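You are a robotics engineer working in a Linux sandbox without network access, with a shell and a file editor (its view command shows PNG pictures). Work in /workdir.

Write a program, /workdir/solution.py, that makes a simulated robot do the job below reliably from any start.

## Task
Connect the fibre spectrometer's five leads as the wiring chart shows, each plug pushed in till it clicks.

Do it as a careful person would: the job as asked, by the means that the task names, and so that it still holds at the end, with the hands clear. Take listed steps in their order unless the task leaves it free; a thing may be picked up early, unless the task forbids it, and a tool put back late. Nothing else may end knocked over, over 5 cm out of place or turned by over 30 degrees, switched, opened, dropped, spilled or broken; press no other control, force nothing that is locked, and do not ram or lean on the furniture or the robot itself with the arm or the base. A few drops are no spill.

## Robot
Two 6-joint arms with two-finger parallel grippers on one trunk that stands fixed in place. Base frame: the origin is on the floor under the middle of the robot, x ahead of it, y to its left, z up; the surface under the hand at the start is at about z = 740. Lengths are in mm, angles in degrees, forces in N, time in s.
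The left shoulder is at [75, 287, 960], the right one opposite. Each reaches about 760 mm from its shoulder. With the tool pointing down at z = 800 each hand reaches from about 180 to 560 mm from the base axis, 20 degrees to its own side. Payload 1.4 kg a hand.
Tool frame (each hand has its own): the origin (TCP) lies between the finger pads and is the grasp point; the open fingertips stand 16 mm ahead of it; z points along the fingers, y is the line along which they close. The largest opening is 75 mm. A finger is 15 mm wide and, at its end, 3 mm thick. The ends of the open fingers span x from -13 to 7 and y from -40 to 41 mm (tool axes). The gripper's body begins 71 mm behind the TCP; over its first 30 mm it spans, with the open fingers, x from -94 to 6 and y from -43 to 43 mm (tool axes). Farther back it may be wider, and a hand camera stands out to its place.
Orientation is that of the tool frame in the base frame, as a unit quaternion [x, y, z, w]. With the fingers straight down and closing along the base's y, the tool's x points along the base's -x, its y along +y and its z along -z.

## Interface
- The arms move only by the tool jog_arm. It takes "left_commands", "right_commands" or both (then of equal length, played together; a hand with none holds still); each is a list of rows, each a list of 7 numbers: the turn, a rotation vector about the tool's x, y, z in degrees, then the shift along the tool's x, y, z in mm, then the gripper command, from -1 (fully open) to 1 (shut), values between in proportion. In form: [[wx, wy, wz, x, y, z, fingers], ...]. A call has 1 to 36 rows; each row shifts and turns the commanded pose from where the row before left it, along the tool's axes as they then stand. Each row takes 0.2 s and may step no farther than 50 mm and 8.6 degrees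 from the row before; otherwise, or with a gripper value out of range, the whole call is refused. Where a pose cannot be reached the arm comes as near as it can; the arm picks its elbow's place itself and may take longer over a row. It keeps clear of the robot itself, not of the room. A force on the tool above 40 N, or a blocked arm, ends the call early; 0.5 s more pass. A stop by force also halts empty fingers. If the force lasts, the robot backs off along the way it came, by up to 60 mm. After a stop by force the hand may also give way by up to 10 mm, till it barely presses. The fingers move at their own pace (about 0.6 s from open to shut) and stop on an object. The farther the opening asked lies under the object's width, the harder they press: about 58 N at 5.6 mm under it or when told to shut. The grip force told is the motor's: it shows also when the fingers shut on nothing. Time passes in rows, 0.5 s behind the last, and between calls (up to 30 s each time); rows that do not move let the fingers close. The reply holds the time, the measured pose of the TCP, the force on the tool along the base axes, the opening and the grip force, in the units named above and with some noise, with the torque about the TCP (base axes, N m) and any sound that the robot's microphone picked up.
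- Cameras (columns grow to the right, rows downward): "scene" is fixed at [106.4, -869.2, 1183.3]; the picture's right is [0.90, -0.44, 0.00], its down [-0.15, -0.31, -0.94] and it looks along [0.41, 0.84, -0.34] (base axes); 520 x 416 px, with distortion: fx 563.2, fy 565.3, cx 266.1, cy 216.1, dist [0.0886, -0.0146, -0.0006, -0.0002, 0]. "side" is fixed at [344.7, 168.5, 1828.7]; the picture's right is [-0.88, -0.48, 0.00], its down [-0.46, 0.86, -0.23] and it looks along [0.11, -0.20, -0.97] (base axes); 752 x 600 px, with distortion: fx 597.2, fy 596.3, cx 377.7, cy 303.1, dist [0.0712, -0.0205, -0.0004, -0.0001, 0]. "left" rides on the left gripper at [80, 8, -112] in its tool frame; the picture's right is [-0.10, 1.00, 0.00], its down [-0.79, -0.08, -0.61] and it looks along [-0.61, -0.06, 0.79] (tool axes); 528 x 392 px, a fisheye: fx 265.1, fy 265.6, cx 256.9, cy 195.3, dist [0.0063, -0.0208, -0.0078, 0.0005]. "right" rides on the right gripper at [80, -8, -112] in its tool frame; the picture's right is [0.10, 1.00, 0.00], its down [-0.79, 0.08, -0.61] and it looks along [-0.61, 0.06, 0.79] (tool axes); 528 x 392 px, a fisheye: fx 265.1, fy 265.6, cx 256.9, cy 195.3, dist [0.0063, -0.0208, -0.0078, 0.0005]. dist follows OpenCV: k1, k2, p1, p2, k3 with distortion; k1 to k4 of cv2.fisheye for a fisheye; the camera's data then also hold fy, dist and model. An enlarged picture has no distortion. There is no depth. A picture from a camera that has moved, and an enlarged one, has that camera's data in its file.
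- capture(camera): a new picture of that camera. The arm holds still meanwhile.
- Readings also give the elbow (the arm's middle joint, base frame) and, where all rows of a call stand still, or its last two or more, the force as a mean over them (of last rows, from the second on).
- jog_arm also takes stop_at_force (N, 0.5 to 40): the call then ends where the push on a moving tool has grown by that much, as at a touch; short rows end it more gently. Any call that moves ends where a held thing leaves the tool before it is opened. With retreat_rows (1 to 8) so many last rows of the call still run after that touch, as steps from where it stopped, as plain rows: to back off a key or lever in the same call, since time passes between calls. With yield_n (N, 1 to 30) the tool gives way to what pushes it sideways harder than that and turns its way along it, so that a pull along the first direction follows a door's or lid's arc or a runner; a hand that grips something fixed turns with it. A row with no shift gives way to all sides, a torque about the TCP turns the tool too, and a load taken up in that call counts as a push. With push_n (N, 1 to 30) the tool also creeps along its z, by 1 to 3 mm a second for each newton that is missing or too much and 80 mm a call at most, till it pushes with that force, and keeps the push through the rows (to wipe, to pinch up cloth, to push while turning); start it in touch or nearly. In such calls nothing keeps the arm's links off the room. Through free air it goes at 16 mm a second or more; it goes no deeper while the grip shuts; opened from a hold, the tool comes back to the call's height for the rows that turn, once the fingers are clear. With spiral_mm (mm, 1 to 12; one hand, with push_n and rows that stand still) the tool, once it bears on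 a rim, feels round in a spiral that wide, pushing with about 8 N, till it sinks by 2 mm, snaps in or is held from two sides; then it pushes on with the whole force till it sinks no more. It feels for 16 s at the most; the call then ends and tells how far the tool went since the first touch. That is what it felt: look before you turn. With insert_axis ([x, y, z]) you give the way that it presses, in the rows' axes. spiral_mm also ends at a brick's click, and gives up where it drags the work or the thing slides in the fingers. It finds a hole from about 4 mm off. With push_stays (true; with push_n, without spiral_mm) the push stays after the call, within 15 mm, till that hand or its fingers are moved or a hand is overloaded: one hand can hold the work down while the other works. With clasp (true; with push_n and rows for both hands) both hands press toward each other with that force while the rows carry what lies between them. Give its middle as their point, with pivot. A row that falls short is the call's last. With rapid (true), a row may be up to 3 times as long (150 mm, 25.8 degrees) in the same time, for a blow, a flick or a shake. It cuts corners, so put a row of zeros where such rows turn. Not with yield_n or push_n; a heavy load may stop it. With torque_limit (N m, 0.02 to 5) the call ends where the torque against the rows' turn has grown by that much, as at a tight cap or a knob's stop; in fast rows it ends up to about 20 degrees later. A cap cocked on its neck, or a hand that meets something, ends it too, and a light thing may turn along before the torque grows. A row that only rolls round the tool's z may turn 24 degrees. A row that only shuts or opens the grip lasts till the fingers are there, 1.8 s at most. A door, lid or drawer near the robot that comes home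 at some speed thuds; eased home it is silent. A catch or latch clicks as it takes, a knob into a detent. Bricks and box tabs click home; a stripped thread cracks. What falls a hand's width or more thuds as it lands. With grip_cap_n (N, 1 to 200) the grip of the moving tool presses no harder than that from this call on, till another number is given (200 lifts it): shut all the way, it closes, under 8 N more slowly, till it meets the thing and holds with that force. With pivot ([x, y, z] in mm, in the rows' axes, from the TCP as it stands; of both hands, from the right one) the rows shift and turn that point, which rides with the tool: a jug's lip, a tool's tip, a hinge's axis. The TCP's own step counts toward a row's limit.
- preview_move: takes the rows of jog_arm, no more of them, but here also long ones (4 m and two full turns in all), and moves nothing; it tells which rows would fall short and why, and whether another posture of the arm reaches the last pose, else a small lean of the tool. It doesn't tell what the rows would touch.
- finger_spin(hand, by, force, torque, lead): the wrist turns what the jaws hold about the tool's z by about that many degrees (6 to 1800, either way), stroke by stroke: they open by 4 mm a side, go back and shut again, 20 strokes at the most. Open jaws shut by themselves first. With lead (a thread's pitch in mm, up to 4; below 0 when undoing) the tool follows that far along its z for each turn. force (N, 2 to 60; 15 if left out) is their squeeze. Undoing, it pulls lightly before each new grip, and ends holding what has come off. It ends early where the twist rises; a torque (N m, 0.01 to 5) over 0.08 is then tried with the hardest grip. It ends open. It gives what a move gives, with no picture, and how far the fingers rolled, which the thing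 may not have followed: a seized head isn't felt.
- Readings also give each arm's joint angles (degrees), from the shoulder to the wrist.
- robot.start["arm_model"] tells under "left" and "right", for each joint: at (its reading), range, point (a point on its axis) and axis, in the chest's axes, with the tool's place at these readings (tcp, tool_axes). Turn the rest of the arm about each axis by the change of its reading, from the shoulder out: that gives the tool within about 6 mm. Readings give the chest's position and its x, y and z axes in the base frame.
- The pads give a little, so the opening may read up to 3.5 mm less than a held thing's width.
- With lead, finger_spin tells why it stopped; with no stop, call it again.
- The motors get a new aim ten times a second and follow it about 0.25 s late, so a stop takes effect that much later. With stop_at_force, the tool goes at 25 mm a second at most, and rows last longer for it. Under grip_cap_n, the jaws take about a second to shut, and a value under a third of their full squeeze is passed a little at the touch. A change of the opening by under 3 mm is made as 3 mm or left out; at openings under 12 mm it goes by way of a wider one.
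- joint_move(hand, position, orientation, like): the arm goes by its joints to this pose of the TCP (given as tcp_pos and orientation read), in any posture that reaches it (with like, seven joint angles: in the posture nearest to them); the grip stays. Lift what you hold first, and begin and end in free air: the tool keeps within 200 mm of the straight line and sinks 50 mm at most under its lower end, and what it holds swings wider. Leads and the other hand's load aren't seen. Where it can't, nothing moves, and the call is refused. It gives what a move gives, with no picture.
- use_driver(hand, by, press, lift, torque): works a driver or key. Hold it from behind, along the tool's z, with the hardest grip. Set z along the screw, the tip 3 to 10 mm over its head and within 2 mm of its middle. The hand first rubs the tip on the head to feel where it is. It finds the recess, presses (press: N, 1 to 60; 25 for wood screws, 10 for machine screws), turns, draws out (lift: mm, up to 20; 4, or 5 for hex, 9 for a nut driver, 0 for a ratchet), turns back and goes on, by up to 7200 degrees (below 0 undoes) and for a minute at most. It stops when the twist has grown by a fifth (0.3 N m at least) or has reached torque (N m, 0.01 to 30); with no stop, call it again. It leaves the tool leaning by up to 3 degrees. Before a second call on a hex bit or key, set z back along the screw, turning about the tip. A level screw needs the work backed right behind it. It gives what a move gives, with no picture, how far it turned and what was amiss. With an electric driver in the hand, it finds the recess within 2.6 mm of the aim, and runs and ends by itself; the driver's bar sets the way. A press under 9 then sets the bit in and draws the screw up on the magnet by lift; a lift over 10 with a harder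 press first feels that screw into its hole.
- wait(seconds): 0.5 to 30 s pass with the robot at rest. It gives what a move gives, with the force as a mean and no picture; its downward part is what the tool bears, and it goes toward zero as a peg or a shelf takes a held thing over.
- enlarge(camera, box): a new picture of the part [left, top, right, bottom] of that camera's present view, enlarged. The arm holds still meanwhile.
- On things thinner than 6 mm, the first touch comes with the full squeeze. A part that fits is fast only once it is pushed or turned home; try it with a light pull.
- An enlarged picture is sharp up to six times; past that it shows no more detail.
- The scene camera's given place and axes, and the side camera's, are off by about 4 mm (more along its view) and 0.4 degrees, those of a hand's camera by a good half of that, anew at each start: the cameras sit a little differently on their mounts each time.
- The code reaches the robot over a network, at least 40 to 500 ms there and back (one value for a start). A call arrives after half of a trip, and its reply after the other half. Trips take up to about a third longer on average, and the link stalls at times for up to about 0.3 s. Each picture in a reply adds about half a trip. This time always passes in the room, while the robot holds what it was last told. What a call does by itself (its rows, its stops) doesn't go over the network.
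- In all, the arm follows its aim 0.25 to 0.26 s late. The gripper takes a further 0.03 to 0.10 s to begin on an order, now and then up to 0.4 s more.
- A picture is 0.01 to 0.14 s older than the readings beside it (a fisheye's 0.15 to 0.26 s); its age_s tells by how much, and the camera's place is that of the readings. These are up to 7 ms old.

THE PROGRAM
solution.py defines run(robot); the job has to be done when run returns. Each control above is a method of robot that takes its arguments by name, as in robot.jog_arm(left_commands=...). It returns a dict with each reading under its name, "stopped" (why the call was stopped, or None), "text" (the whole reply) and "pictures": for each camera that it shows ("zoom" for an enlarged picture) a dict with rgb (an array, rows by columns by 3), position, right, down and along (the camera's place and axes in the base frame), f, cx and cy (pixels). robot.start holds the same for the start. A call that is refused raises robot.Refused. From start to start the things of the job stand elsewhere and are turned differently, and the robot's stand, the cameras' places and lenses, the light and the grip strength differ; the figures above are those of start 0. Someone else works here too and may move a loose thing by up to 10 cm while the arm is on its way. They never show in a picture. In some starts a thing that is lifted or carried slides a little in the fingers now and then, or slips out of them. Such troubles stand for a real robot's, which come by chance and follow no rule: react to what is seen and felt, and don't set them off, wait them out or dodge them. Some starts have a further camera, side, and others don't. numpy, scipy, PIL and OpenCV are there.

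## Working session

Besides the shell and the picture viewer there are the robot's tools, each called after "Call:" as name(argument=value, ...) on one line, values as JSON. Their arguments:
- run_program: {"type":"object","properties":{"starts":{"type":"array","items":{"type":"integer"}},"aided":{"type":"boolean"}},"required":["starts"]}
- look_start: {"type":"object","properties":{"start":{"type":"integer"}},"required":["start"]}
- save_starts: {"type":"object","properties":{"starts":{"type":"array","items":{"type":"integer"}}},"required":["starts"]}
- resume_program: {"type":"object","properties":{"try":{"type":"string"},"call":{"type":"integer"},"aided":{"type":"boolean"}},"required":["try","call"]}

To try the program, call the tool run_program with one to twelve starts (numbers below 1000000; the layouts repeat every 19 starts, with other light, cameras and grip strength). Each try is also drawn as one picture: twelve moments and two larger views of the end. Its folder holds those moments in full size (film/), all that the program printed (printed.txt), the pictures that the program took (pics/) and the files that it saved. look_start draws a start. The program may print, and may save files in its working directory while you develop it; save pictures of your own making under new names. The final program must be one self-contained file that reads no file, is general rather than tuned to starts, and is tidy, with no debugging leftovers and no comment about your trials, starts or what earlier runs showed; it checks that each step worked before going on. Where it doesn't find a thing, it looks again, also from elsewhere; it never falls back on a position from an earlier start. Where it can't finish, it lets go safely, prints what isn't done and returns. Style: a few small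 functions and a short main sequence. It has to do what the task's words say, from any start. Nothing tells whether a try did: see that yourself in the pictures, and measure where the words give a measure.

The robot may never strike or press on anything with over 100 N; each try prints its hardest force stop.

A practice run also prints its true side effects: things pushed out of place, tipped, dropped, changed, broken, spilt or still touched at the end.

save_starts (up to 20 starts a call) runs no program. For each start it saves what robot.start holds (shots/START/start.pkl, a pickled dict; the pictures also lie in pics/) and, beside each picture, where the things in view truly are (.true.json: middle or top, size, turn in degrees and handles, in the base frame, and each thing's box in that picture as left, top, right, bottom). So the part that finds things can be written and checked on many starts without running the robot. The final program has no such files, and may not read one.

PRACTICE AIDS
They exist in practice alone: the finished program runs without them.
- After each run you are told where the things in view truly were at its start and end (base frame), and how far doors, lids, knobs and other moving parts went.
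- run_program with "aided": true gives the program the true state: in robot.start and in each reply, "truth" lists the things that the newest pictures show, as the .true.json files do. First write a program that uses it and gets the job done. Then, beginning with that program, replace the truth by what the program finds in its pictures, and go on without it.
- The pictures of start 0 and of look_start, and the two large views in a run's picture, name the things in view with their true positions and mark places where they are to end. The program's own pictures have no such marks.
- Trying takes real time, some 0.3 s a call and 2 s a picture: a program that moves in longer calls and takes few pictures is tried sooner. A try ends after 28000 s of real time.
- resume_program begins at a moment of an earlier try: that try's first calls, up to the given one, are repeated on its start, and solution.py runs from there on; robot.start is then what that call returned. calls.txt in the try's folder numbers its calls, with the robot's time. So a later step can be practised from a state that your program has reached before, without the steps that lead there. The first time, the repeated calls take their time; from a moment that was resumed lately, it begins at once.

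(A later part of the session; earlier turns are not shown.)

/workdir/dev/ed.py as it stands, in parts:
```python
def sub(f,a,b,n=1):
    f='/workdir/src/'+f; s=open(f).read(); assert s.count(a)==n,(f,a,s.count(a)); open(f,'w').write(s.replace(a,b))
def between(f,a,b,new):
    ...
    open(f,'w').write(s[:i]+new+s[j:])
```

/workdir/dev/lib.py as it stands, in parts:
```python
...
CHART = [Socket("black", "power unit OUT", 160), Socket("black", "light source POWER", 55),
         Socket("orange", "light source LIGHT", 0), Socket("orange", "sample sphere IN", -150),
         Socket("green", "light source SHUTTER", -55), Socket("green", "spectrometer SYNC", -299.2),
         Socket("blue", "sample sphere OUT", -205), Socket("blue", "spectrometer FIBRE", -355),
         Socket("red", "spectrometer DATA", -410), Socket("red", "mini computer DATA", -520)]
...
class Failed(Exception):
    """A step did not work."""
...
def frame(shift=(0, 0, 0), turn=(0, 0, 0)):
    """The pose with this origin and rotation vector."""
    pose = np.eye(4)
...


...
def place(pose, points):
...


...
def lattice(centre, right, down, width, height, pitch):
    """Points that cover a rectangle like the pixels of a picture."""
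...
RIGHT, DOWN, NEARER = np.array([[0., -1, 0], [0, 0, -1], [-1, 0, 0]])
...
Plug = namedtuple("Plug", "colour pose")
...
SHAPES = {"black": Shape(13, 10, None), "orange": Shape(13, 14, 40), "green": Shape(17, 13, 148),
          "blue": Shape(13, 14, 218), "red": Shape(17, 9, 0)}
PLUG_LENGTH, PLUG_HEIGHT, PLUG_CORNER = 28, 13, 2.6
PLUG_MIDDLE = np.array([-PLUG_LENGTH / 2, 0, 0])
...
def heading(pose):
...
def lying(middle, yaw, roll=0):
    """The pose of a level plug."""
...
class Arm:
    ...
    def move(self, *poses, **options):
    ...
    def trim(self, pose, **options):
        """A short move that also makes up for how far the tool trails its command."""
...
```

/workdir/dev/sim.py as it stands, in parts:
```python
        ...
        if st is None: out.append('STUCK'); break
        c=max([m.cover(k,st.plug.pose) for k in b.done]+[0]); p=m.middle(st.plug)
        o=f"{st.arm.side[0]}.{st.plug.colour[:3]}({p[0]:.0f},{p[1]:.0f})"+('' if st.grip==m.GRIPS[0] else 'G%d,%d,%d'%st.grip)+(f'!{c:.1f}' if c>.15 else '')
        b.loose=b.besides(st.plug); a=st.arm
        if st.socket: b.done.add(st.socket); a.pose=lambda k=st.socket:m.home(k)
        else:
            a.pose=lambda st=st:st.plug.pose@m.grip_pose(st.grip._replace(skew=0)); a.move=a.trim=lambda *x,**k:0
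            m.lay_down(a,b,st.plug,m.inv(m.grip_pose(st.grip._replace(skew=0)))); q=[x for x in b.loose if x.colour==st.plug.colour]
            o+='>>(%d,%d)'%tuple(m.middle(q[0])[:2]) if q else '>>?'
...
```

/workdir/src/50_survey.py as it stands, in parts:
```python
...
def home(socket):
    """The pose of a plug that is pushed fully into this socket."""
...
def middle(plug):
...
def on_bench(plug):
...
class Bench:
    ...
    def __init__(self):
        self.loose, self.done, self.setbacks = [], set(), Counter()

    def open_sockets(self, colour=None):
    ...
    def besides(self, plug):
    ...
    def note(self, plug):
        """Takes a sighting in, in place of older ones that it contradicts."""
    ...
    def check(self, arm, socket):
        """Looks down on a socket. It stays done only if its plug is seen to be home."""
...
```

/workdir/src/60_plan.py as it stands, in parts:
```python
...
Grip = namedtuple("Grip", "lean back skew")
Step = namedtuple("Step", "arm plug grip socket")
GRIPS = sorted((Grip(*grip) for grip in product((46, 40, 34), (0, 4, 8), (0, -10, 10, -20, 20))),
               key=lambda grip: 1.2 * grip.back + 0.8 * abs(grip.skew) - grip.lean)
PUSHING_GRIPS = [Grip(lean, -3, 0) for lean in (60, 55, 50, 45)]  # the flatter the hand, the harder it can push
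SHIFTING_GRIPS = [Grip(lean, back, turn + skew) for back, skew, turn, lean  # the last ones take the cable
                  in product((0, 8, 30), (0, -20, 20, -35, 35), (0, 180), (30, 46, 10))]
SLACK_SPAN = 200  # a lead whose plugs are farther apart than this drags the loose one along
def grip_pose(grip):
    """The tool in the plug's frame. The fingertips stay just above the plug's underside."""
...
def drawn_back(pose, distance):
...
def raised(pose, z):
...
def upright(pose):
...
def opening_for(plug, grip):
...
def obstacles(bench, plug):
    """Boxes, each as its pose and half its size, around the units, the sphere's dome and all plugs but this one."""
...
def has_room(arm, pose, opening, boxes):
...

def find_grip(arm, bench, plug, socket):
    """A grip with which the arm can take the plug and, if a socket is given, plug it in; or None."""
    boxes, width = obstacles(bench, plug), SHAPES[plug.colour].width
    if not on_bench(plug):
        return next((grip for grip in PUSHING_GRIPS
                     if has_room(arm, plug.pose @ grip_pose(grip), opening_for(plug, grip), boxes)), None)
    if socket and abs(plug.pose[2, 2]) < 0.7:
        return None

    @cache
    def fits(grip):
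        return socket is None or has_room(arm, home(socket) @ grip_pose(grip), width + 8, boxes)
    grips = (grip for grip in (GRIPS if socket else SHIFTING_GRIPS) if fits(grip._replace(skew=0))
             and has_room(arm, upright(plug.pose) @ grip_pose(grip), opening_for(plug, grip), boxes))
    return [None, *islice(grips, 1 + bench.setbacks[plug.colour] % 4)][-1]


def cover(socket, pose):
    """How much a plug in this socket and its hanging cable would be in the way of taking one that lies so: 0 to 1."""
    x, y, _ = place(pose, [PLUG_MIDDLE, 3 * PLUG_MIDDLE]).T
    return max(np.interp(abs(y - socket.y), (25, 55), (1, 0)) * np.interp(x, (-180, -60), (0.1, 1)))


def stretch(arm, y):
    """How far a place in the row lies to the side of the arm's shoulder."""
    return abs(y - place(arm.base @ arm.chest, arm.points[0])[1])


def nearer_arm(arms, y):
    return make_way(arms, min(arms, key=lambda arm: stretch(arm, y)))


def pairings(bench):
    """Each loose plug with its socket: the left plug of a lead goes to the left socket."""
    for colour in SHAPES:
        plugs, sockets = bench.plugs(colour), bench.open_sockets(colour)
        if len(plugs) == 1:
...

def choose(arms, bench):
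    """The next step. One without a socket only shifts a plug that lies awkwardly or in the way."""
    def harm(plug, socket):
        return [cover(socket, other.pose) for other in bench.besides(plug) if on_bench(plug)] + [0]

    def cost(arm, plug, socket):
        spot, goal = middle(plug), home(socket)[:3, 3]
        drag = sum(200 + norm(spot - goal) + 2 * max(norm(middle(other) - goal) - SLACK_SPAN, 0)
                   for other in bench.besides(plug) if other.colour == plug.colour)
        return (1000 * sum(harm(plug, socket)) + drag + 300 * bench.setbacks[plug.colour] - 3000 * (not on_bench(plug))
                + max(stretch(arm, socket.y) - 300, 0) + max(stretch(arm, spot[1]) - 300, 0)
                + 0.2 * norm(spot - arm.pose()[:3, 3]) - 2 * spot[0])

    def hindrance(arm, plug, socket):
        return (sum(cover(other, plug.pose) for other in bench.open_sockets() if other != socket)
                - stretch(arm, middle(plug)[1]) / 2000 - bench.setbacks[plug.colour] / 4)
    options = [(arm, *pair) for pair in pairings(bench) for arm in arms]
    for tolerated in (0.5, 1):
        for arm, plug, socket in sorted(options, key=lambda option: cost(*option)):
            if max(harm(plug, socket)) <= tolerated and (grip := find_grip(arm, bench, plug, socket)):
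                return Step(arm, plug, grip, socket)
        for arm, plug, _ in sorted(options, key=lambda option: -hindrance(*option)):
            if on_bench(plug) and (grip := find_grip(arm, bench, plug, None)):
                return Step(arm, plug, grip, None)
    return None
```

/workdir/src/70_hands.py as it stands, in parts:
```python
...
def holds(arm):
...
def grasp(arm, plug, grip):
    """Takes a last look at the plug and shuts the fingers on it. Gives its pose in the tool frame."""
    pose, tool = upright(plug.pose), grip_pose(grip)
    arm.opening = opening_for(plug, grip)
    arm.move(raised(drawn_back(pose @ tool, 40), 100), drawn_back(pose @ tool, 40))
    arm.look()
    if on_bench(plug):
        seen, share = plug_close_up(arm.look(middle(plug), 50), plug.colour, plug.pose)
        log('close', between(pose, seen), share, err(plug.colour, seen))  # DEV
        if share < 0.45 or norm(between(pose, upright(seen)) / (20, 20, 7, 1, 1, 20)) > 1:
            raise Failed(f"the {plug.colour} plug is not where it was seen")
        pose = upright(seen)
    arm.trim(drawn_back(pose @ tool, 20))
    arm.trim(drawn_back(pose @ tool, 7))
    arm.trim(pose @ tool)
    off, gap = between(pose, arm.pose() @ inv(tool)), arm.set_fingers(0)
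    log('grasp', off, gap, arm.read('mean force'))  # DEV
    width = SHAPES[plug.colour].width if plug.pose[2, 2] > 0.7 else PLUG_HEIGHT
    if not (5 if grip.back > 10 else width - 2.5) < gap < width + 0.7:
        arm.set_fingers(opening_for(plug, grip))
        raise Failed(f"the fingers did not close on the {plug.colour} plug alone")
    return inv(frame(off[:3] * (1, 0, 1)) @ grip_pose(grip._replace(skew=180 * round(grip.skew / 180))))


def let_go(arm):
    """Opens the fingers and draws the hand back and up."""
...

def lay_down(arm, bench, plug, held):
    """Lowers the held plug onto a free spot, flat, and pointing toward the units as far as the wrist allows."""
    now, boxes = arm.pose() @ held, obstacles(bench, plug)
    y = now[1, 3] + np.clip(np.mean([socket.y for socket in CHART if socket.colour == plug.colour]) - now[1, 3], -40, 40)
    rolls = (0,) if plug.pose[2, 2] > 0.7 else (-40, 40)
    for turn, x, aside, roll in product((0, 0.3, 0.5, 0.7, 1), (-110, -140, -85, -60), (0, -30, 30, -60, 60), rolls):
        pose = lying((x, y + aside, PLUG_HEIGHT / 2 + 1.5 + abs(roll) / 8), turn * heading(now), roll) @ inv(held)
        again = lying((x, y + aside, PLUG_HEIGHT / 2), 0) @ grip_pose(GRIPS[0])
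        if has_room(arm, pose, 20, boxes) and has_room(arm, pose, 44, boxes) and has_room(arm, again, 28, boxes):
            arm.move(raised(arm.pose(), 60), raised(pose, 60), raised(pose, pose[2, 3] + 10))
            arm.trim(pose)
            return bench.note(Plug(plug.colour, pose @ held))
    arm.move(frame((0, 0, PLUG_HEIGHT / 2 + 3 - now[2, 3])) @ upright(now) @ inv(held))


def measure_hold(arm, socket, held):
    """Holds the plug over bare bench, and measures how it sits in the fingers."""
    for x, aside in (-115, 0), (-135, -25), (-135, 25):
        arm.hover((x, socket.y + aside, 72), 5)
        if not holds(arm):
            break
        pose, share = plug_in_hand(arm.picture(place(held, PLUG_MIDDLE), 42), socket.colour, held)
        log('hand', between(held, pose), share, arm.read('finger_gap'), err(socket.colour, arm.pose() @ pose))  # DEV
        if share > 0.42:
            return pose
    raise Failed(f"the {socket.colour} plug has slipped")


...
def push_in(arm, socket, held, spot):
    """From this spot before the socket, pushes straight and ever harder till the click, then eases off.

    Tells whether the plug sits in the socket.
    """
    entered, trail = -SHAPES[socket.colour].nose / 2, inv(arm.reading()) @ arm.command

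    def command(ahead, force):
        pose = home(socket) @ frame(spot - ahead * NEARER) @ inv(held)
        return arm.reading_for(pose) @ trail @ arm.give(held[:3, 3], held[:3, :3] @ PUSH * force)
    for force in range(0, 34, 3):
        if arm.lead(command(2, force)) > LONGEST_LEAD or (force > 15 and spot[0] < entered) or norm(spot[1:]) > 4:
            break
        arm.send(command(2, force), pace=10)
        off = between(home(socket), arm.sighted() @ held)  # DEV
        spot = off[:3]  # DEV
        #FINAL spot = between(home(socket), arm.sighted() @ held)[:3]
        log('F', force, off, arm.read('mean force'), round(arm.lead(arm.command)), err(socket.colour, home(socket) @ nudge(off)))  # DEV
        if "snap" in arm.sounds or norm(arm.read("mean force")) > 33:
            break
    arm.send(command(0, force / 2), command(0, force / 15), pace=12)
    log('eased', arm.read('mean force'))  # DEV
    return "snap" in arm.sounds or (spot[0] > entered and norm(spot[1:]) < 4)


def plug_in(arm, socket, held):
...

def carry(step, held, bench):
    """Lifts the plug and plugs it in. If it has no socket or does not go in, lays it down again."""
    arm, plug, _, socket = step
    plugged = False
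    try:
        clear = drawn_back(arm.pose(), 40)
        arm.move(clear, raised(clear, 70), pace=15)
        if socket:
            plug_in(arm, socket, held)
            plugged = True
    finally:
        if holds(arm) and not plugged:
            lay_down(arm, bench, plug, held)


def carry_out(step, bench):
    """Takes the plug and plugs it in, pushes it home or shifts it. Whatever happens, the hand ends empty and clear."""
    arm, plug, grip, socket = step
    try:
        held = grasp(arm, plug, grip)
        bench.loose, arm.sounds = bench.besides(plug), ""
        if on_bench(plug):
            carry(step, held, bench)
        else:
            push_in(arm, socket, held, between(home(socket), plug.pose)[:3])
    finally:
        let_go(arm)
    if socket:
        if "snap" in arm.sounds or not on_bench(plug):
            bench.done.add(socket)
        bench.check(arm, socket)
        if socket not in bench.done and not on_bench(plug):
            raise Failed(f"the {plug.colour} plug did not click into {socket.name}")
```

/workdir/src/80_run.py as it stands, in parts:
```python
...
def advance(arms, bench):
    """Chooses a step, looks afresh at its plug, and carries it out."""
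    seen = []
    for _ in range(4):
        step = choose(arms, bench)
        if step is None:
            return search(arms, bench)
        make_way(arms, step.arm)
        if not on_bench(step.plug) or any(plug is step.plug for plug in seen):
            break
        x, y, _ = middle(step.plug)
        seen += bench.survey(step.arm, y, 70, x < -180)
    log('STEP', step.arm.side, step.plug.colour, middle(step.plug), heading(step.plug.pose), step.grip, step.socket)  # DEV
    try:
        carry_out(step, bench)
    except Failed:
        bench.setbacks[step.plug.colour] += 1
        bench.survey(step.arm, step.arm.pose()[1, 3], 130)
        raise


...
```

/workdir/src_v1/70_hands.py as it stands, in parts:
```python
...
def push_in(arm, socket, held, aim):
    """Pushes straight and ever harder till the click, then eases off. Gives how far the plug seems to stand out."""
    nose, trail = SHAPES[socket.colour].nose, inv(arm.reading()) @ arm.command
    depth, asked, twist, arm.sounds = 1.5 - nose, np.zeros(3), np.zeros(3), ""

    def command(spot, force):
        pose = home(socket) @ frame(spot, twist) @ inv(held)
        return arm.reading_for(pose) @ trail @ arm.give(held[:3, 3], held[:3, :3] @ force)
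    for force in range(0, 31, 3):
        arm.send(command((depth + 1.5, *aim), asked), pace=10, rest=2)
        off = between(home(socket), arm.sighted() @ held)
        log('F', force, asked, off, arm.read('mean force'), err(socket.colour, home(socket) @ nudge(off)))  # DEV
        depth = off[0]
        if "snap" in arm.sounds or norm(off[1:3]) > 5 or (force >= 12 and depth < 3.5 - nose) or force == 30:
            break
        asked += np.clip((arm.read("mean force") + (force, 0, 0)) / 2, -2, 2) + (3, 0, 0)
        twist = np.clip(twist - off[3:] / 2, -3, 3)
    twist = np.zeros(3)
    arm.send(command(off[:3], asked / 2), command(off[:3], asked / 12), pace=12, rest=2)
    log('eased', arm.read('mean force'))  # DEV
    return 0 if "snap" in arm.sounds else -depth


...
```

```bash
cd /workdir/dev; cat > e1.py <<'E'
from ed import *
sub('60_plan.py','"arm plug grip socket")','"arm plug grip socket shift")')
between('60_plan.py','def find_grip','def cover','''def find_grip(arm, bench, plug, socket, shift):
    """A grip with which the arm can take the plug and, unless it is only to be shifted, plug it in; or None."""
    boxes, width = obstacles(bench, plug), SHAPES[plug.colour].width
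    if not on_bench(plug):
        return next((grip for grip in PUSHING_GRIPS
                     if has_room(arm, plug.pose @ grip_pose(grip), opening_for(plug, grip), boxes)), None)
    if abs(plug.pose[2, 2]) < 0.7 and not shift:
        return None

    @cache
    def fits(grip):
        return shift or has_room(arm, home(socket) @ grip_pose(grip), width + 8, boxes)
    grips = (grip for grip in (SHIFTING_GRIPS if shift else GRIPS) if fits(grip._replace(skew=0))
             and has_room(arm, upright(plug.pose) @ grip_pose(grip), opening_for(plug, grip), boxes))
    return [None, *islice(grips, 1 + bench.setbacks[plug.colour] % 4)][-1]


''')
between('60_plan.py','def cover','def stretch','''def cover(socket, pose):
    """How much a plug in this socket and its hanging cable are in the way of taking one that lies so: 0 to 1."""
    x, y, _ = place(pose, [PLUG_MIDDLE, 3 * PLUG_MIDDLE]).T
    return max(np.interp(abs(y - socket.y), (25, 55), (1, 0)) * np.interp(x, (-180, -60), (0.1, 1))) ** 2


def free_spots(bench, plug, socket):
    """Places to lay a plug down, the best first: nearby, and clear of the other leads now and later."""
    tails = [place(other.pose, np.outer(range(0, 140, 10), NEARER)) for other in bench.besides(plug)]

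    def cost(spot):
        return (3000 * sum(cover(other, lying(spot, 0)) for other in CHART if other != socket)
                + norm(spot - middle(plug)) + abs(spot[1] - socket.y) / 2 + max(spot[0] + 100, 0)
                - 20 * norm(np.reshape(tails, (-1, 3)) - spot, axis=1).min(initial=30))
    centre = (-120, (socket.y + middle(plug)[1]) / 2, PLUG_HEIGHT / 2)
    return sorted(lattice(centre, NEARER, RIGHT, 120, 240, 20).reshape(-1, 3), key=cost)


''')
between('60_plan.py','def choose(',None,'''def choose(arms, bench):
    """The next step: to plug a plug in, or to shift one that lies awkwardly or in the way."""
    def strain(arm, plug, socket):
        return (sum(max(stretch(arm, y) - 250, 0) for y in (socket.y, middle(plug)[1]))
                + 0.2 * norm(middle(plug) - arm.pose()[:3, 3]))

    def cost(plug, socket):
        others, spot, goal = bench.besides(plug), middle(plug), home(socket)[:3, 3]
        harm = sum(cover(socket, other.pose) for other in others)
        urgency = sum(cover(other, plug.pose) for other in bench.open_sockets() if other != socket)
        drag = sum(200 + norm(spot - goal) + 2 * max(norm(middle(other) - goal) - SLACK_SPAN, 0)
                   for other in others if other.colour == plug.colour)
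        return on_bench(plug), (4000 * harm - 300 * urgency + drag + 300 * bench.setbacks[plug.colour] - 2 * spot[0]
                                + min(strain(arm, plug, socket) for arm in arms))

    def steps(plug, socket, shift):
        for arm in sorted(arms, key=lambda arm: strain(arm, plug, socket)):
            if grip := find_grip(arm, bench, plug, socket, shift):
                yield Step(arm, plug, grip, socket, shift)
    pairs = sorted(pairings(bench), key=lambda pair: cost(*pair))
    for step in (step for pair in pairs for step in steps(*pair, False)):
        in_the_way = [(plug, socket) for plug, socket in pairs if plug is not step.plug and on_bench(step.plug)
                      and cover(step.socket, plug.pose) > 0.35 * (1 + bench.shifts[socket])]
        return next((first for pair in in_the_way for first in steps(*pair, True)), step)
    return next((step for pair in pairs for step in steps(*pair, True)), None)

''')
sub('50_survey.py','self.loose, self.done, self.setbacks = [], set(), Counter()','self.loose, self.done, self.setbacks, self.shifts = [], set(), Counter(), Counter()')
between('70_hands.py','def lay_down','def measure_hold','''def lay_down(step, held, bench):
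    """Lowers the held plug onto a free spot, flat, and pointing toward the units as far as the wrist allows."""
    arm, plug, now, boxes = step.arm, step.plug, step.arm.pose() @ held, obstacles(bench, step.plug)
    rolls = (0,) if plug.pose[2, 2] > 0.7 else (-40, 40)
    bench.shifts[step.socket] += 1
    for spot in free_spots(bench, plug, step.socket):
        if not has_room(arm, lying(spot, 0) @ grip_pose(GRIPS[0]), 28, boxes):
            continue
        for turn, roll in product((0, 0.3, 0.5, 0.7, 1), rolls):
            pose = lying(spot + (0, 0, 1.5 + abs(roll) / 8), turn * heading(now), roll) @ inv(held)
            if has_room(arm, pose, 26, boxes):
                arm.move(raised(arm.pose(), 70), raised(pose, 70), raised(pose, pose[2, 3] + 10))
                arm.trim(pose)
                return bench.note(Plug(plug.colour, pose @ held))
    arm.move(frame((0, 0, PLUG_HEIGHT / 2 + 3 - now[2, 3])) @ upright(now) @ inv(held))


''')
sub('70_hands.py','(5 if grip.back > 10 else width - 2.5)','(2 if grip.back > 20 else width - 2.5)')
sub('70_hands.py','''    entered, trail = -SHAPES[socket.colour].nose / 2, inv''','''    nose, trail = SHAPES[socket.colour].nose, inv''')
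sub('70_hands.py','(force > 15 and spot[0] < entered)','(force > 15 and spot[0] < 2 - nose)')
sub('70_hands.py','(spot[0] > entered and','(spot[0] > -nose / 2 and')
between('70_hands.py','def carry(',None,'''def carry(step, held, bench):
    """Lifts the plug and plugs it in. If it is only to be shifted or does not go in, lays it down again."""
    arm, plugged = step.arm, False
    try:
        clear = drawn_back(arm.pose(), 40)
        arm.move(clear, raised(clear, 70), pace=15)
        if not step.shift:
            plug_in(arm, step.socket, held)
            plugged = True
    finally:
        if holds(arm) and not plugged:
            lay_down(step, held, bench)


def carry_out(step, bench):
    """Takes the plug and plugs it in, pushes it home or shifts it. Whatever happens, the hand ends empty and clear."""
    arm, plug, grip, socket, shift = step
    try:
        held = grasp(arm, plug, grip)
        bench.loose, arm.sounds = bench.besides(plug), ""
        if on_bench(plug):
            carry(step, held, bench)
        else:
            push_in(arm, socket, held, between(home(socket), plug.pose)[:3])
    finally:
        let_go(arm)
    if not shift:
        if "snap" in arm.sounds or not on_bench(plug):
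            bench.done.add(socket)
        bench.check(arm, socket)
        if socket not in bench.done and not on_bench(plug):
            raise Failed(f"the {plug.colour} plug did not click into {socket.name}")

''')
sub('80_run.py','step.grip, step.socket)  # DEV','step.grip, None if step.shift else step.socket)  # DEV')
E
python3 e1.py && python3 build.py && python3 lint.py; sed -i 's/if st.socket: b.done/if not st.shift: b.done/; s/m.lay_down(a,b,st.plug,m.inv(m.grip_pose(st.grip._replace(skew=0))))/m.lay_down(st,m.inv(m.grip_pose(st.grip._replace(skew=0))),b)/; s/for k in b.done\]+\[0\]);/for k in b.done]+[0])**.5;/' sim.py; python3 sim.py
```

```text
unused []
0 r.blu(-65,-371) r.red(-48,-421) r.red(-63,-515) l.bla(-47,110) l.bla(-31,15) l.gre(-57,-120) l.ora(-155,34)!0.3 l.ora(-155,-62)!0.3 r.blu(-101,-283)G30,0,0>>(-180,-264) r.gre(-49,-215) r.blu(-180,-264) 13 1
1 l.ora(-54,-69) l.ora(-65,-164) l.bla(-39,174) l.bla(-51,269) r.blu(-57,-393) r.red(-45,-488) r.red(-71,-581) r.blu(-78,-300) r.gre(-182,-304) l.gre(-146,-215)!0.4 5 1
2 l.gre(-70,-100) l.ora(-31,-5)!0.2 l.ora(-32,91) l.bla(-122,109) l.bla(-134,204) r.blu(-71,-331) r.gre(-70,-196)!0.3 r.blu(-98,-238) r.red(-158,-341)!0.3 r.red(-196,-429)G40,0,0 9 1
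3 r.red(-42,-542) r.blu(-130,-399) r.red(-18,-449) l.gre(-143,-143) l.ora(-168,27) l.ora(-205,-60)G46,0,-10 l.bla(-149,129) l.bla(-180,220) r.blu(-102,-307)G30,0,0!0.2>>(-160,-216) r.gre(-102,-230) l.blu(-160,-216) 25 1
4 r.blu(-36,-344) r.red(-29,-437) r.red(-40,-533) r.gre(-69,-189) r.blu(-11,-251)G46,4,0!0.2 l.ora(-109,-55) l.gre(-60,-94) l.ora(-133,-150) l.bla(-113,135) l.bla(-62,216) 2 1
5 l.gre(-71,-113) l.ora(-56,2) l.ora(-65,98) r.red(-75,-516) l.bla(-146,88) l.bla(-204,165) r.blu(-33,-409) r.red(-108,-426) r.gre(-51,-207)G30,0,0>>(-100,-273) r.blu(-31,-313)!0.4 r.gre(-100,-273) 5 1
6 r.blu(-46,-393) r.red(-53,-534) r.red(-6,-618) l.ora(-126,20) l.bla(-149,207)G34,0,0 l.gre(-100,-139) l.ora(-131,-76)!0.5 l.blu(-80,-304)G30,0,0!0.3>>(-120,-214) l.gre(-70,-231) l.blu(-120,-214) l.bla(-176,115)G10,0,0>>(-120,85) l.bla(-120,85) 215 6
7 r.blu(-44,-377) r.blu(-7,-465)G46,8,-10 r.red(-72,-507) r.red(-80,-603) r.gre(-131,-239)!0.3 l.ora(-155,27) l.bla(-108,169) l.bla(-50,246) l.gre(-106,-147) l.ora(-146,-69)!0.4 6 1
8 r.blu(-65,-384) r.red(-100,-562) r.red(-124,-469) l.bla(-50,188) l.bla(-108,111)!0.4 l.ora(-133,60)!0.5 l.ora(-111,-33)G30,0,0!0.5>>(-120,-111) l.gre(-66,-130) l.ora(-120,-112) r.blu(-70,-288)G30,0,0>>(-120,-206) r.gre(-59,-226) l.blu(-120,-206) 51 1
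10 r.blu(-91,-347) r.red(-122,-512) r.red(-131,-417) l.bla(-97,191) l.bla(-38,116)!0.4 r.blu(-36,-268)G30,0,0>>(-100,-236) r.gre(-38,-191) r.blu(-100,-236) l.ora(-86,-6) l.ora(-112,86)!0.5 l.gre(-6,-101)G46,30,0!0.2>>(-100,-58) l.gre(-100,-58) 4 4
11 l.bla(-61,154) l.bla(-121,229) l.ora(-96,-81) l.ora(-151,-160) r.red(-84,-514) r.red(-40,-599) r.blu(-98,-362)!0.2 r.blu(-89,-267) r.gre(-148,-309)G34,0,0 l.gre(-144,-213)G34,4,0!0.4 48 1
15 r.blu(-26,-336) r.gre(-66,-183) r.blu(-28,-240) l.bla(-41,102) l.bla(-46,7) l.ora(-70,-33) l.gre(-110,-99)G46,0,10 r.ora(-40,-125) r.red(-63,-460) r.red(-92,-552)G40,0,0 30 1
16 r.blu(-84,-388) r.red(-61,-494) r.red(-35,-586) l.ora(-145,45) l.ora(-162,-50) l.bla(-166,199) l.bla(-192,106)G40,0,0 l.gre(-111,-228) r.blu(-54,-297) r.gre(-163,-311) 14 1
```

Call:
run_program(starts=[21,28,31,32,33,36,37,29,22,20,46,19], aided=true)

```text
start 21: the program ran to its end; ended at 834 s after 667 calls; force stops 1, the hardest at 40 N; side effects: none; picture: runs/018_start21/film.png
truly, at the start (base frame, mm): power lead middle [310.0, 377.0, 743.0]; black plug middle [421.0, 439.0, 746.0], turned -83.0 degrees; black plug middle [433.0, 344.0, 746.0], turned -83.0 degrees; fibre lead middle [403.0, 276.0, 743.0]; orange plug middle [523.0, 326.0, 746.0], turned -89.0 degrees; orange plug middle [524.0, 230.0, 746.0], turned -89.0 degrees; shutter lead middle [366.0, 87.0, 743.0]; green plug middle [485.0, 135.0, 746.0], turned -90.0 degrees; green plug middle [485.0, 39.0, 746.0], turned -90.0 degrees; fibre lead middle [355.0, -83.0, 743.0]; blue plug middle [457.0, -3.0, 746.0], turned -74.0 degrees; blue plug middle [484.0, -96.0, 746.0], turned -74.0 degrees; data lead middle [270.0, -105.0, 742.0]; red plug middle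 [397.0, -106.0, 746.0], turned -113.0 degrees; red plug middle [359.0, -194.0, 746.0], turned -113.0 degrees
truly, at the end (base frame, mm): power lead middle [425.0, 337.0, 759.0]; black plug middle [539.0, 395.0, 780.0], turned -90.0 degrees; black plug middle [541.0, 290.0, 780.0], turned -90.0 degrees; fibre lead middle [426.0, 158.0, 757.0]; orange plug middle [542.0, 235.0, 780.0], turned -90.0 degrees; orange plug middle [542.0, 85.0, 780.0], turned -90.0 degrees; shutter lead middle [438.0, 55.0, 757.0]; green plug middle [542.0, 180.0, 780.0], turned -90.0 degrees; green plug middle [542.0, -65.0, 780.0], turned -90.0 degrees; fibre lead middle [429.0, -56.0, 756.0]; blue plug middle [543.0, 31.0, 780.0], turned -90.0 degrees; blue plug middle [543.0, -120.0, 780.0], turned -90.0 degrees; data lead middle [426.0, -225.0, 758.0]; red plug middle [540.0, -175.0, 780.0], turned -90.0 degrees; red plug middle [540.0, -285.0, 780.0], turned -90.0 degrees
Trying again: the left arm could not finish a move.
10 of 10 plugs are in.

start 28: the program ran to its end; ended at 712 s after 655 calls; force stops 0; side effects: none; picture: runs/018_start28/film.png
truly, at the start (base frame, mm): power lead middle [344.0, 453.0, 743.0]; black plug middle [472.0, 450.0, 746.0], turned -113.0 degrees; black plug middle [433.0, 362.0, 746.0], turned -113.0 degrees; fibre lead middle [357.0, 199.0, 743.0]; orange plug middle [461.0, 275.0, 746.0], turned -75.0 degrees; orange plug middle [485.0, 182.0, 746.0], turned -75.0 degrees; shutter lead middle [370.0, 63.0, 743.0]; green plug middle [495.0, 92.0, 746.0], turned -99.0 degrees; green plug middle [480.0, -2.0, 746.0], turned -99.0 degrees; fibre lead middle [351.0, -114.0, 743.0]; blue plug middle [462.0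, -47.0, 746.0], turned -81.0 degrees; blue plug middle [477.0, -142.0, 746.0], turned -81.0 degrees; data lead middle [267.0, -142.0, 741.0]; red plug middle [381.0, -85.0, 747.0], turned -86.0 degrees; red plug middle [388.0, -181.0, 746.0], turned -86.0 degrees
truly, at the end (base frame, mm): power lead middle [425.0, 339.0, 759.0]; black plug middle [541.0, 395.0, 780.0], turned -90.0 degrees; black plug middle [540.0, 290.0, 780.0], turned -89.0 degrees; fibre lead middle [427.0, 163.0, 758.0]; orange plug middle [543.0, 235.0, 780.0], turned -90.0 degrees; orange plug middle [543.0, 85.0, 780.0], turned -90.0 degrees; shutter lead middle [438.0, 55.0, 759.0]; green plug middle [542.0, 180.0, 780.0], turned -89.0 degrees; green plug middle [542.0, -65.0, 780.0], turned -91.0 degrees; fibre lead middle [449.0, -72.0, 768.0]; blue plug middle [543.0, 31.0, 780.0], turned -90.0 degrees; blue plug middle [543.0, -120.0, 780.0], turned -90.0 degrees; data lead middle [426.0, -235.0, 758.0]; red plug middle [540.0, -175.0, 780.0], turned -90.0 degrees; red plug middle [540.0, -285.0, 780.0], turned -90.0 degrees
10 of 10 plugs are in.

start 31: the program ran to its end; ended at 862 s after 724 calls; force stops 0; side effects: none; picture: runs/018_start31/film.png
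truly, at the start (base frame, mm): power lead middle [331.0, 383.0, 743.0]; black plug middle [419.0, 473.0, 746.0], turned -64.0 degrees; black plug middle [459.0, 386.0, 746.0], turned -70.0 degrees; fibre lead middle [358.0, 285.0, 743.0]; orange plug middle [486.0, 297.0, 746.0], turned -101.0 degrees; orange plug middle [460.0, 206.0, 746.0], turned -106.0 degrees; shutter lead middle [351.0, 99.0, 743.0]; green plug middle [473.0, 142.0, 746.0], turned -92.0 degrees; green plug middle [469.0, 46.0, 746.0], turned -92.0 degrees; fibre lead middle [350.0, -39.0, 743.0]; blue plug middle [479.0, -45.0, 746.0], turned -114.0 degrees; blue plug middle [440.0, -132.0, 746.0], turned -114.0 degrees; data lead middle [404.0, -229.0, 743.0]; red plug middle [529.0, -210.0, 746.0], turned -103.0 degrees; red plug middle [507.0, -303.0, 746.0], turned -103.0 degrees
truly, at the end (base frame, mm): power lead middle [428.0, 376.0, 756.0]; black plug middle [540.0, 445.0, 780.0], turned -90.0 degrees; black plug middle [541.0, 340.0, 780.0], turned -90.0 degrees; fibre lead middle [433.0, 234.0, 756.0]; orange plug middle [543.0, 285.0, 780.0], turned -90.0 degrees; orange plug middle [542.0, 135.0, 780.0], turned -90.0 degrees; shutter lead middle [463.0, 93.0, 764.0]; green plug middle [542.0, 229.0, 780.0], turned -88.0 degrees; green plug middle [542.0, -15.0, 780.0], turned -90.0 degrees; fibre lead middle [427.0, 3.0, 758.0]; blue plug middle [543.0, 81.0, 780.0], turned -90.0 degrees; blue plug middle [543.0, -70.0, 780.0], turned -90.0 degrees; data lead middle [474.0, -130.0, 771.0]; red plug middle [540.0, -124.0, 780.0], turned -94.0 degrees; red plug middle [540.0, -235.0, 780.0], turned -91.0 degrees
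Trying again: the orange plug has slipped.
Trying again: the orange plug did not go into sample sphere IN.
10 of 10 plugs are in.

start 32: the program ran to its end; ended at 1229 s after 970 calls; force stops 0; side effects: none; picture: runs/018_start32/film.png
truly, at the start (base frame, mm): power lead middle [290.0, 398.0, 743.0]; black plug middle [417.0, 384.0, 746.0], turned -118.0 degrees; black plug middle [371.0, 300.0, 746.0], turned -118.0 degrees; fibre lead middle [331.0, 201.0, 743.0]; orange plug middle [459.0, 224.0, 746.0], turned -102.0 degrees; orange plug middle [439.0, 130.0, 746.0], turned -102.0 degrees; shutter lead middle [308.0, -34.0, 743.0]; green plug middle [406.0, 49.0, 746.0], turned -72.0 degrees; green plug middle [436.0, -42.0, 746.0], turned -72.0 degrees; fibre lead middle [336.0, -173.0, 743.0]; blue plug middle [462.0, -144.0, 746.0], turned -99.0 degrees; blue plug middle [448.0, -239.0, 746.0], turned -99.0 degrees; data lead middle [333.0, -317.0, 743.0]; red plug middle [457.0, -292.0, 746.0], turned -101.0 degrees; red plug middle [439.0, -386.0, 746.0], turned -101.0 degrees
truly, at the end (base frame, mm): power lead middle [445.0, 180.0, 774.0]; black plug middle [491.0, 295.0, 780.0], turned -89.0 degrees; black plug middle [489.0, 189.0, 780.0], turned -87.0 degrees; fibre lead middle [376.0, 57.0, 757.0]; orange plug middle [491.0, 135.0, 780.0], turned -90.0 degrees; orange plug middle [493.0, -15.0, 780.0], turned -90.0 degrees; shutter lead middle [387.0, -40.0, 758.0]; green plug middle [492.0, 80.0, 780.0], turned -90.0 degrees; green plug middle [492.0, -165.0, 780.0], turned -90.0 degrees; fibre lead middle [377.0, -149.0, 756.0]; blue plug middle [491.0, -69.0, 780.0], turned -90.0 degrees; blue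 plug middle [493.0, -220.0, 780.0], turned -90.0 degrees; data lead middle [375.0, -326.0, 758.0]; red plug middle [489.0, -275.0, 780.0], turned -90.0 degrees; red plug middle [490.0, -385.0, 780.0], turned -90.0 degrees
Trying again: the orange plug did not click into light source LIGHT.
Trying again: the orange plug did not click into light source LIGHT.
Trying again: the orange plug did not click into light source LIGHT.
Trying again: the orange plug did not click into light source LIGHT.
Trying again: the orange plug did not click into light source LIGHT.
Trying again: the orange plug did not click into light source LIGHT.
Trying again: the orange plug did not click into light source LIGHT.
Not done: the orange plug is not in light source LIGHT.
9 of 10 plugs are in.

start 33: the program ran to its end; ended at 1291 s after 972 calls; force stops 0; side effects: none; picture: runs/018_start33/film.png
truly, at the start (base frame, mm): power lead middle [381.0, 499.0, 743.0]; black plug middle [508.0, 496.0, 746.0], turned -113.0 degrees; black plug middle [470.0, 408.0, 746.0], turned -113.0 degrees; fibre lead middle [351.0, 212.0, 743.0]; orange plug middle [475.0, 248.0, 746.0], turned -95.0 degrees; orange plug middle [466.0, 153.0, 746.0], turned -95.0 degrees; shutter lead middle [291.0, 33.0, 743.0]; green plug middle [383.0, 126.0, 746.0], turned -67.0 degrees; green plug middle [419.0, 35.0, 746.0], turned -66.0 degrees; fibre lead middle [337.0, -73.0, 743.0]; blue plug middle [446.0, -6.0, 746.0], turned -83.0 degrees; blue plug middle [464.0, -101.0, 746.0], turned -82.0 degrees; data lead middle [339.0, -237.0, 743.0]; red plug middle [458.0, -192.0, 746.0], turned -92.0 degrees; red plug middle [455.0, -288.0, 746.0], turned -92.0 degrees
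truly, at the end (base frame, mm): power lead middle [375.0, 340.0, 757.0]; black plug middle [491.0, 395.0, 779.0], turned -90.0 degrees; black plug middle [491.0, 290.0, 780.0], turned -90.0 degrees; fibre lead middle [376.0, 160.0, 758.0]; orange plug middle [492.0, 235.0, 780.0], turned -90.0 degrees; orange plug middle [493.0, 85.0, 780.0], turned -90.0 degrees; shutter lead middle [389.0, 49.0, 756.0]; green plug middle [491.0, 180.0, 780.0], turned -90.0 degrees; green plug middle [492.0, -65.0, 780.0], turned -91.0 degrees; fibre lead middle [386.0, -84.0, 755.0]; blue plug middle [506.0, -26.0, 748.0], turned -55.0 degrees; blue plug middle [493.0, -120.0, 780.0], turned -90.0 degrees; data lead middle [375.0, -226.0, 758.0]; red plug middle [489.0, -175.0, 780.0], turned -90.0 degrees; red plug middle [490.0, -285.0, 780.0], turned -90.0 degrees
Trying again: the black plug is not where it was seen.
Trying again: the black plug is not where it was seen.
Not done: the blue plug is not in sample sphere OUT.
9 of 10 plugs are in.

start 36: the program ran to its end; ended at 735 s after 625 calls; force stops 0; side effects: none; picture: runs/018_start36/film.png
truly, at the start (base frame, mm): power lead middle [312.0, 390.0, 743.0]; black plug middle [438.0, 369.0, 746.0], turned -122.0 degrees; black plug middle [387.0, 287.0, 746.0], turned -122.0 degrees; fibre lead middle [302.0, 70.0, 743.0]; orange plug middle [371.0, 182.0, 746.0], turned -53.0 degrees; orange plug middle [426.0, 102.0, 746.0], turned -52.0 degrees; shutter lead middle [381.0, 27.0, 743.0]; green plug middle [510.0, 18.0, 746.0], turned -115.0 degrees; green plug middle [468.0, -69.0, 746.0], turned -115.0 degrees; fibre lead middle [334.0, -194.0, 743.0]; blue plug middle [462.0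, -175.0, 746.0], turned -103.0 degrees; blue plug middle [440.0, -268.0, 746.0], turned -103.0 degrees; data lead middle [406.0, -350.0, 743.0]; red plug middle [532.0, -360.0, 746.0], turned -117.0 degrees; red plug middle [489.0, -446.0, 746.0], turned -117.0 degrees
truly, at the end (base frame, mm): power lead middle [426.0, 250.0, 759.0]; black plug middle [541.0, 295.0, 780.0], turned -90.0 degrees; black plug middle [541.0, 190.0, 780.0], turned -90.0 degrees; fibre lead middle [427.0, 65.0, 758.0]; orange plug middle [543.0, 135.0, 780.0], turned -90.0 degrees; orange plug middle [543.0, -15.0, 780.0], turned -90.0 degrees; shutter lead middle [438.0, -39.0, 757.0]; green plug middle [541.0, 80.0, 780.0], turned -89.0 degrees; green plug middle [542.0, -165.0, 780.0], turned -90.0 degrees; fibre lead middle [427.0, -149.0, 758.0]; blue plug middle [543.0, -69.0, 780.0], turned -90.0 degrees; blue plug middle [543.0, -220.0, 780.0], turned -90.0 degrees; data lead middle [426.0, -326.0, 758.0]; red plug middle [540.0, -275.0, 780.0], turned -90.0 degrees; red plug middle [540.0, -385.0, 780.0], turned -90.0 degrees
10 of 10 plugs are in.

start 37: the program ran to its end; ended at 893 s after 739 calls; force stops 0; side effects: none; picture: runs/018_start37/film.png
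truly, at the start (base frame, mm): power lead middle [308.0, 297.0, 743.0]; black plug middle [418.0, 360.0, 746.0], turned -82.0 degrees; black plug middle [431.0, 265.0, 746.0], turned -82.0 degrees; fibre lead middle [255.0, 79.0, 742.0]; orange plug middle [362.0, 151.0, 746.0], turned -78.0 degrees; orange plug middle [382.0, 57.0, 746.0], turned -78.0 degrees; shutter lead middle [310.0, 0.0, 743.0]; green plug middle [439.0, 0.0, 746.0], turned -112.0 degrees; green plug middle [403.0, -89.0, 746.0], turned -112.0 degrees; fibre lead middle [364.0, -91.0, 743.0]; blue plug middle [488.0, -53.0, 746.0], turned -95.0 degrees; blue plug middle [480.0, -149.0, 746.0], turned -95.0 degrees; data lead middle [337.0, -420.0, 743.0]; red plug middle [434.0, -338.0, 746.0], turned -72.0 degrees; red plug middle [463.0, -429.0, 746.0], turned -72.0 degrees
truly, at the end (base frame, mm): power lead middle [424.0, 238.0, 759.0]; black plug middle [539.0, 295.0, 780.0], turned -90.0 degrees; black plug middle [539.0, 190.0, 780.0], turned -90.0 degrees; fibre lead middle [427.0, 56.0, 758.0]; orange plug middle [543.0, 135.0, 780.0], turned -90.0 degrees; orange plug middle [543.0, -15.0, 780.0], turned -90.0 degrees; shutter lead middle [439.0, -41.0, 759.0]; green plug middle [542.0, 80.0, 780.0], turned -89.0 degrees; green plug middle [542.0, -165.0, 780.0], turned -91.0 degrees; fibre lead middle [456.0, -178.0, 763.0]; blue plug middle [543.0, -69.0, 780.0], turned -89.0 degrees; blue plug middle [543.0, -220.0, 780.0], turned -90.0 degrees; data lead middle [425.0, -326.0, 758.0]; red plug middle [539.0, -275.0, 780.0], turned -90.0 degrees; red plug middle [540.0, -385.0, 780.0], turned -90.0 degrees
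Trying again: the orange plug has slipped.
Trying again: the orange plug has slipped.
10 of 10 plugs are in.

start 29: the program ran to its end; ended at 761 s after 612 calls; force stops 0; side effects: none; picture: runs/018_start29/film.png
truly, at the start (base frame, mm): power lead middle [395.0, 266.0, 743.0]; black plug middle [458.0, 376.0, 746.0], turned -52.0 degrees; black plug middle [517.0, 301.0, 746.0], turned -52.0 degrees; fibre lead middle [341.0, 192.0, 743.0]; orange plug middle [443.0, 271.0, 746.0], turned -74.0 degrees; orange plug middle [469.0, 179.0, 746.0], turned -74.0 degrees; shutter lead middle [420.0, 80.0, 743.0]; green plug middle [549.0, 84.0, 746.0], turned -110.0 degrees; green plug middle [517.0, -6.0, 746.0], turned -110.0 degrees; fibre lead middle [393.0, -53.0, 743.0]; blue plug middle [519.0, -83.0, 746.0], turned -125.0 degrees; blue plug middle [464.0, -162.0, 746.0], turned -125.0 degrees; data lead middle [312.0, -291.0, 743.0]; red plug middle [424.0, -232.0, 746.0], turned -84.0 degrees; red plug middle [433.0, -327.0, 746.0], turned -84.0 degrees
truly, at the end (base frame, mm): power lead middle [426.0, 288.0, 758.0]; black plug middle [541.0, 345.0, 780.0], turned -90.0 degrees; black plug middle [541.0, 240.0, 780.0], turned -90.0 degrees; fibre lead middle [426.0, 107.0, 758.0]; orange plug middle [542.0, 185.0, 780.0], turned -90.0 degrees; orange plug middle [543.0, 35.0, 780.0], turned -90.0 degrees; shutter lead middle [436.0, 11.0, 758.0]; green plug middle [541.0, 130.0, 780.0], turned -89.0 degrees; green plug middle [542.0, -115.0, 780.0], turned -90.0 degrees; fibre lead middle [427.0, -99.0, 757.0]; blue plug middle [543.0, -19.0, 780.0], turned -90.0 degrees; blue plug middle [542.0, -170.0, 780.0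], turned -90.0 degrees; data lead middle [425.0, -286.0, 758.0]; red plug middle [539.0, -225.0, 780.0], turned -90.0 degrees; red plug middle [540.0, -335.0, 780.0], turned -90.0 degrees
10 of 10 plugs are in.

start 22: the program ran to its end; ended at 975 s after 644 calls; force stops 0; side effects: none; picture: runs/018_start22/film.png
truly, at the start (base frame, mm): power lead middle [280.0, 371.0, 742.0]; black plug middle [375.0, 455.0, 746.0], turned -72.0 degrees; black plug middle [406.0, 364.0, 746.0], turned -73.0 degrees; fibre lead middle [257.0, 262.0, 741.0]; orange plug middle [387.0, 262.0, 746.0], turned -108.0 degrees; orange plug middle [350.0, 175.0, 746.0], turned -112.0 degrees; shutter lead middle [325.0, -3.0, 743.0]; green plug middle [412.0, 92.0, 746.0], turned -65.0 degrees; green plug middle [453.0, 5.0, 746.0], turned -65.0 degrees; fibre lead middle [324.0, -84.0, 743.0]; blue plug middle [453.0, -72.0, 747.0], turned -105.0 degrees; blue plug middle [425.0, -164.0, 746.0], turned -106.0 degrees; data lead middle [412.0, -231.0, 743.0]; red plug middle [537.0, -214.0, 746.0], turned -105.0 degrees; red plug middle [513.0, -307.0, 746.0], turned -105.0 degrees
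truly, at the end (base frame, mm): power lead middle [427.0, 328.0, 757.0]; black plug middle [540.0, 395.0, 780.0], turned -90.0 degrees; black plug middle [541.0, 290.0, 780.0], turned -90.0 degrees; fibre lead middle [433.0, 185.0, 758.0]; orange plug middle [543.0, 235.0, 780.0], turned -90.0 degrees; orange plug middle [542.0, 85.0, 780.0], turned -90.0 degrees; shutter lead middle [437.0, 58.0, 757.0]; green plug middle [541.0, 180.0, 780.0], turned -89.0 degrees; green plug middle [542.0, -65.0, 780.0], turned -89.0 degrees; fibre lead middle [428.0, -43.0, 756.0]; blue plug middle [543.0, 31.0, 780.0], turned -90.0 degrees; blue plug middle [543.0, -120.0, 780.0], turned -90.0 degrees; data lead middle [425.0, -235.0, 758.0]; red plug middle [539.0, -175.0, 780.0], turned -89.0 degrees; red plug middle [539.0, -285.0, 780.0], turned -90.0 degrees
10 of 10 plugs are in.

start 20: the program ran to its end; ended at 810 s after 726 calls; force stops 0; side effects: none; picture: runs/018_start20/film.png
truly, at the start (base frame, mm): power lead middle [393.0, 442.0, 743.0]; black plug middle [504.0, 504.0, 746.0], turned -83.0 degrees; black plug middle [516.0, 409.0, 746.0], turned -83.0 degrees; fibre lead middle [376.0, 132.0, 743.0]; orange plug middle [501.0, 166.0, 746.0], turned -96.0 degrees; orange plug middle [490.0, 71.0, 746.0], turned -96.0 degrees; shutter lead middle [280.0, 21.0, 742.0]; green plug middle [409.0, 20.0, 746.0], turned -112.0 degrees; green plug middle [373.0, -69.0, 747.0], turned -112.0 degrees; fibre lead middle [372.0, -108.0, 743.0]; blue plug middle [477.0, -65.0, 746.0], turned -77.0 degrees; blue plug middle [498.0, -158.0, 746.0], turned -77.0 degrees; data lead middle [384.0, -268.0, 743.0]; red plug middle [510.0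, -253.0, 746.0], turned -106.0 degrees; red plug middle [484.0, -346.0, 746.0], turned -106.0 degrees
truly, at the end (base frame, mm): power lead middle [425.0, 339.0, 758.0]; black plug middle [540.0, 395.0, 780.0], turned -90.0 degrees; black plug middle [541.0, 290.0, 780.0], turned -90.0 degrees; fibre lead middle [429.0, 161.0, 754.0]; orange plug middle [543.0, 235.0, 780.0], turned -90.0 degrees; orange plug middle [543.0, 85.0, 780.0], turned -90.0 degrees; shutter lead middle [402.0, 10.0, 760.0]; green plug middle [474.0, 111.0, 758.0], turned -72.0 degrees; green plug middle [542.0, -65.0, 780.0], turned -90.0 degrees; fibre lead middle [471.0, 26.0, 767.0]; blue plug middle [543.0, 31.0, 780.0], turned -89.0 degrees; blue plug middle [543.0, -120.0, 780.0], turned -91.0 degrees; data lead middle [426.0, -226.0, 758.0]; red plug middle [540.0, -175.0, 780.0], turned -90.0 degrees; red plug middle [540.0, -285.0, 780.0], turned -90.0 degrees
Trying again: the left arm could not finish a move.
Trying again: the green plug is not where it was seen.
Trying again: the green plug is not where it was seen.
Trying again: the green plug is not where it was seen.
Trying again: the green plug is not where it was seen.
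Trying again: the green plug is not where it was seen.
Trying again: the green plug is not where it was seen.
Not done: the green plug is not in light source SHUTTER.
9 of 10 plugs are in.

start 46: the program ran to its end; ended at 829 s after 726 calls; force stops 0; side effects: none; picture: runs/018_start46/film.png
truly, at the start (base frame, mm): power lead middle [332.0, 455.0, 743.0]; black plug middle [455.0, 423.0, 746.0], turned -127.0 degrees; black plug middle [397.0, 346.0, 746.0], turned -127.0 degrees; fibre lead middle [266.0, 220.0, 743.0]; orange plug middle [372.0, 295.0, 746.0], turned -77.0 degrees; orange plug middle [394.0, 202.0, 746.0], turned -77.0 degrees; shutter lead middle [324.0, 48.0, 743.0]; green plug middle [439.0, 105.0, 746.0], turned -86.0 degrees; green plug middle [446.0, 9.0, 746.0], turned -86.0 degrees; fibre lead middle [318.0, -106.0, 743.0]; blue plug middle [435.0, -53.0, 746.0], turned -87.0 degrees; blue plug middle [440.0, -149.0, 746.0], turned -87.0 degrees; data lead middle [280.0, -310.0, 743.0]; red plug middle [381.0, -234.0, 746.0], turned -76.0 degrees; red plug middle [405.0, -327.0, 746.0], turned -76.0 degrees
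truly, at the end (base frame, mm): power lead middle [434.0, 287.0, 772.0]; black plug middle [491.0, 395.0, 780.0], turned -89.0 degrees; black plug middle [490.0, 290.0, 780.0], turned -89.0 degrees; fibre lead middle [377.0, 167.0, 756.0]; orange plug middle [492.0, 235.0, 780.0], turned -90.0 degrees; orange plug middle [492.0, 85.0, 780.0], turned -90.0 degrees; shutter lead middle [386.0, 60.0, 759.0]; green plug middle [491.0, 180.0, 780.0], turned -90.0 degrees; green plug middle [492.0, -65.0, 780.0], turned -91.0 degrees; fibre lead middle [377.0, -49.0, 757.0]; blue plug middle [493.0, 31.0, 780.0], turned -90.0 degrees; blue plug middle [492.0, -120.0, 780.0], turned -90.0 degrees; data lead middle [376.0, -235.0, 758.0]; red plug middle [490.0, -175.0, 780.0], turned -90.0 degrees; red plug middle [490.0, -285.0, 780.0], turned -90.0 degrees
10 of 10 plugs are in.

start 19: the program ran to its end; ended at 924 s after 681 calls; force stops 1, the hardest at 40 N; side effects: none; picture: runs/018_start19/film.png
truly, at the start (base frame, mm): power lead middle [400.0, 178.0, 743.0]; black plug middle [508.0, 245.0, 746.0], turned -81.0 degrees; black plug middle [524.0, 150.0, 746.0], turned -81.0 degrees; fibre lead middle [280.0, 120.0, 742.0]; orange plug middle [400.0, 169.0, 747.0], turned -89.0 degrees; orange plug middle [400.0, 73.0, 746.0], turned -89.0 degrees; shutter lead middle [383.0, -42.0, 743.0]; green plug middle [498.0, 15.0, 746.0], turned -85.0 degrees; green plug middle [506.0, -80.0, 746.0], turned -85.0 degrees; fibre lead middle [361.0, -239.0, 743.0]; blue plug middle [454.0, -148.0, 746.0], turned -67.0 degrees; blue plug middle [490.0, -236.0, 747.0], turned -69.0 degrees; data lead middle [384.0, -312.0, 743.0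]; red plug middle [507.0, -286.0, 746.0], turned -97.0 degrees; red plug middle [492.0, -380.0, 746.0], turned -99.0 degrees
truly, at the end (base frame, mm): power lead middle [470.0, 196.0, 754.0]; black plug middle [540.0, 295.0, 780.0], turned -89.0 degrees; black plug middle [540.0, 190.0, 780.0], turned -89.0 degrees; fibre lead middle [427.0, 61.0, 758.0]; orange plug middle [543.0, 135.0, 780.0], turned -90.0 degrees; orange plug middle [542.0, -15.0, 780.0], turned -90.0 degrees; shutter lead middle [437.0, -41.0, 757.0]; green plug middle [542.0, 80.0, 780.0], turned -89.0 degrees; green plug middle [541.0, -165.0, 780.0], turned -90.0 degrees; fibre lead middle [456.0, -182.0, 768.0]; blue plug middle [543.0, -69.0, 780.0], turned -89.0 degrees; blue plug middle [543.0, -220.0, 780.0], turned -90.0 degrees; data lead middle [428.0, -315.0, 756.0]; red plug middle [540.0, -275.0, 780.0], turned -90.0 degrees; red plug middle [540.0, -385.0, 780.0], turned -91.0 degrees
10 of 10 plugs are in.
```

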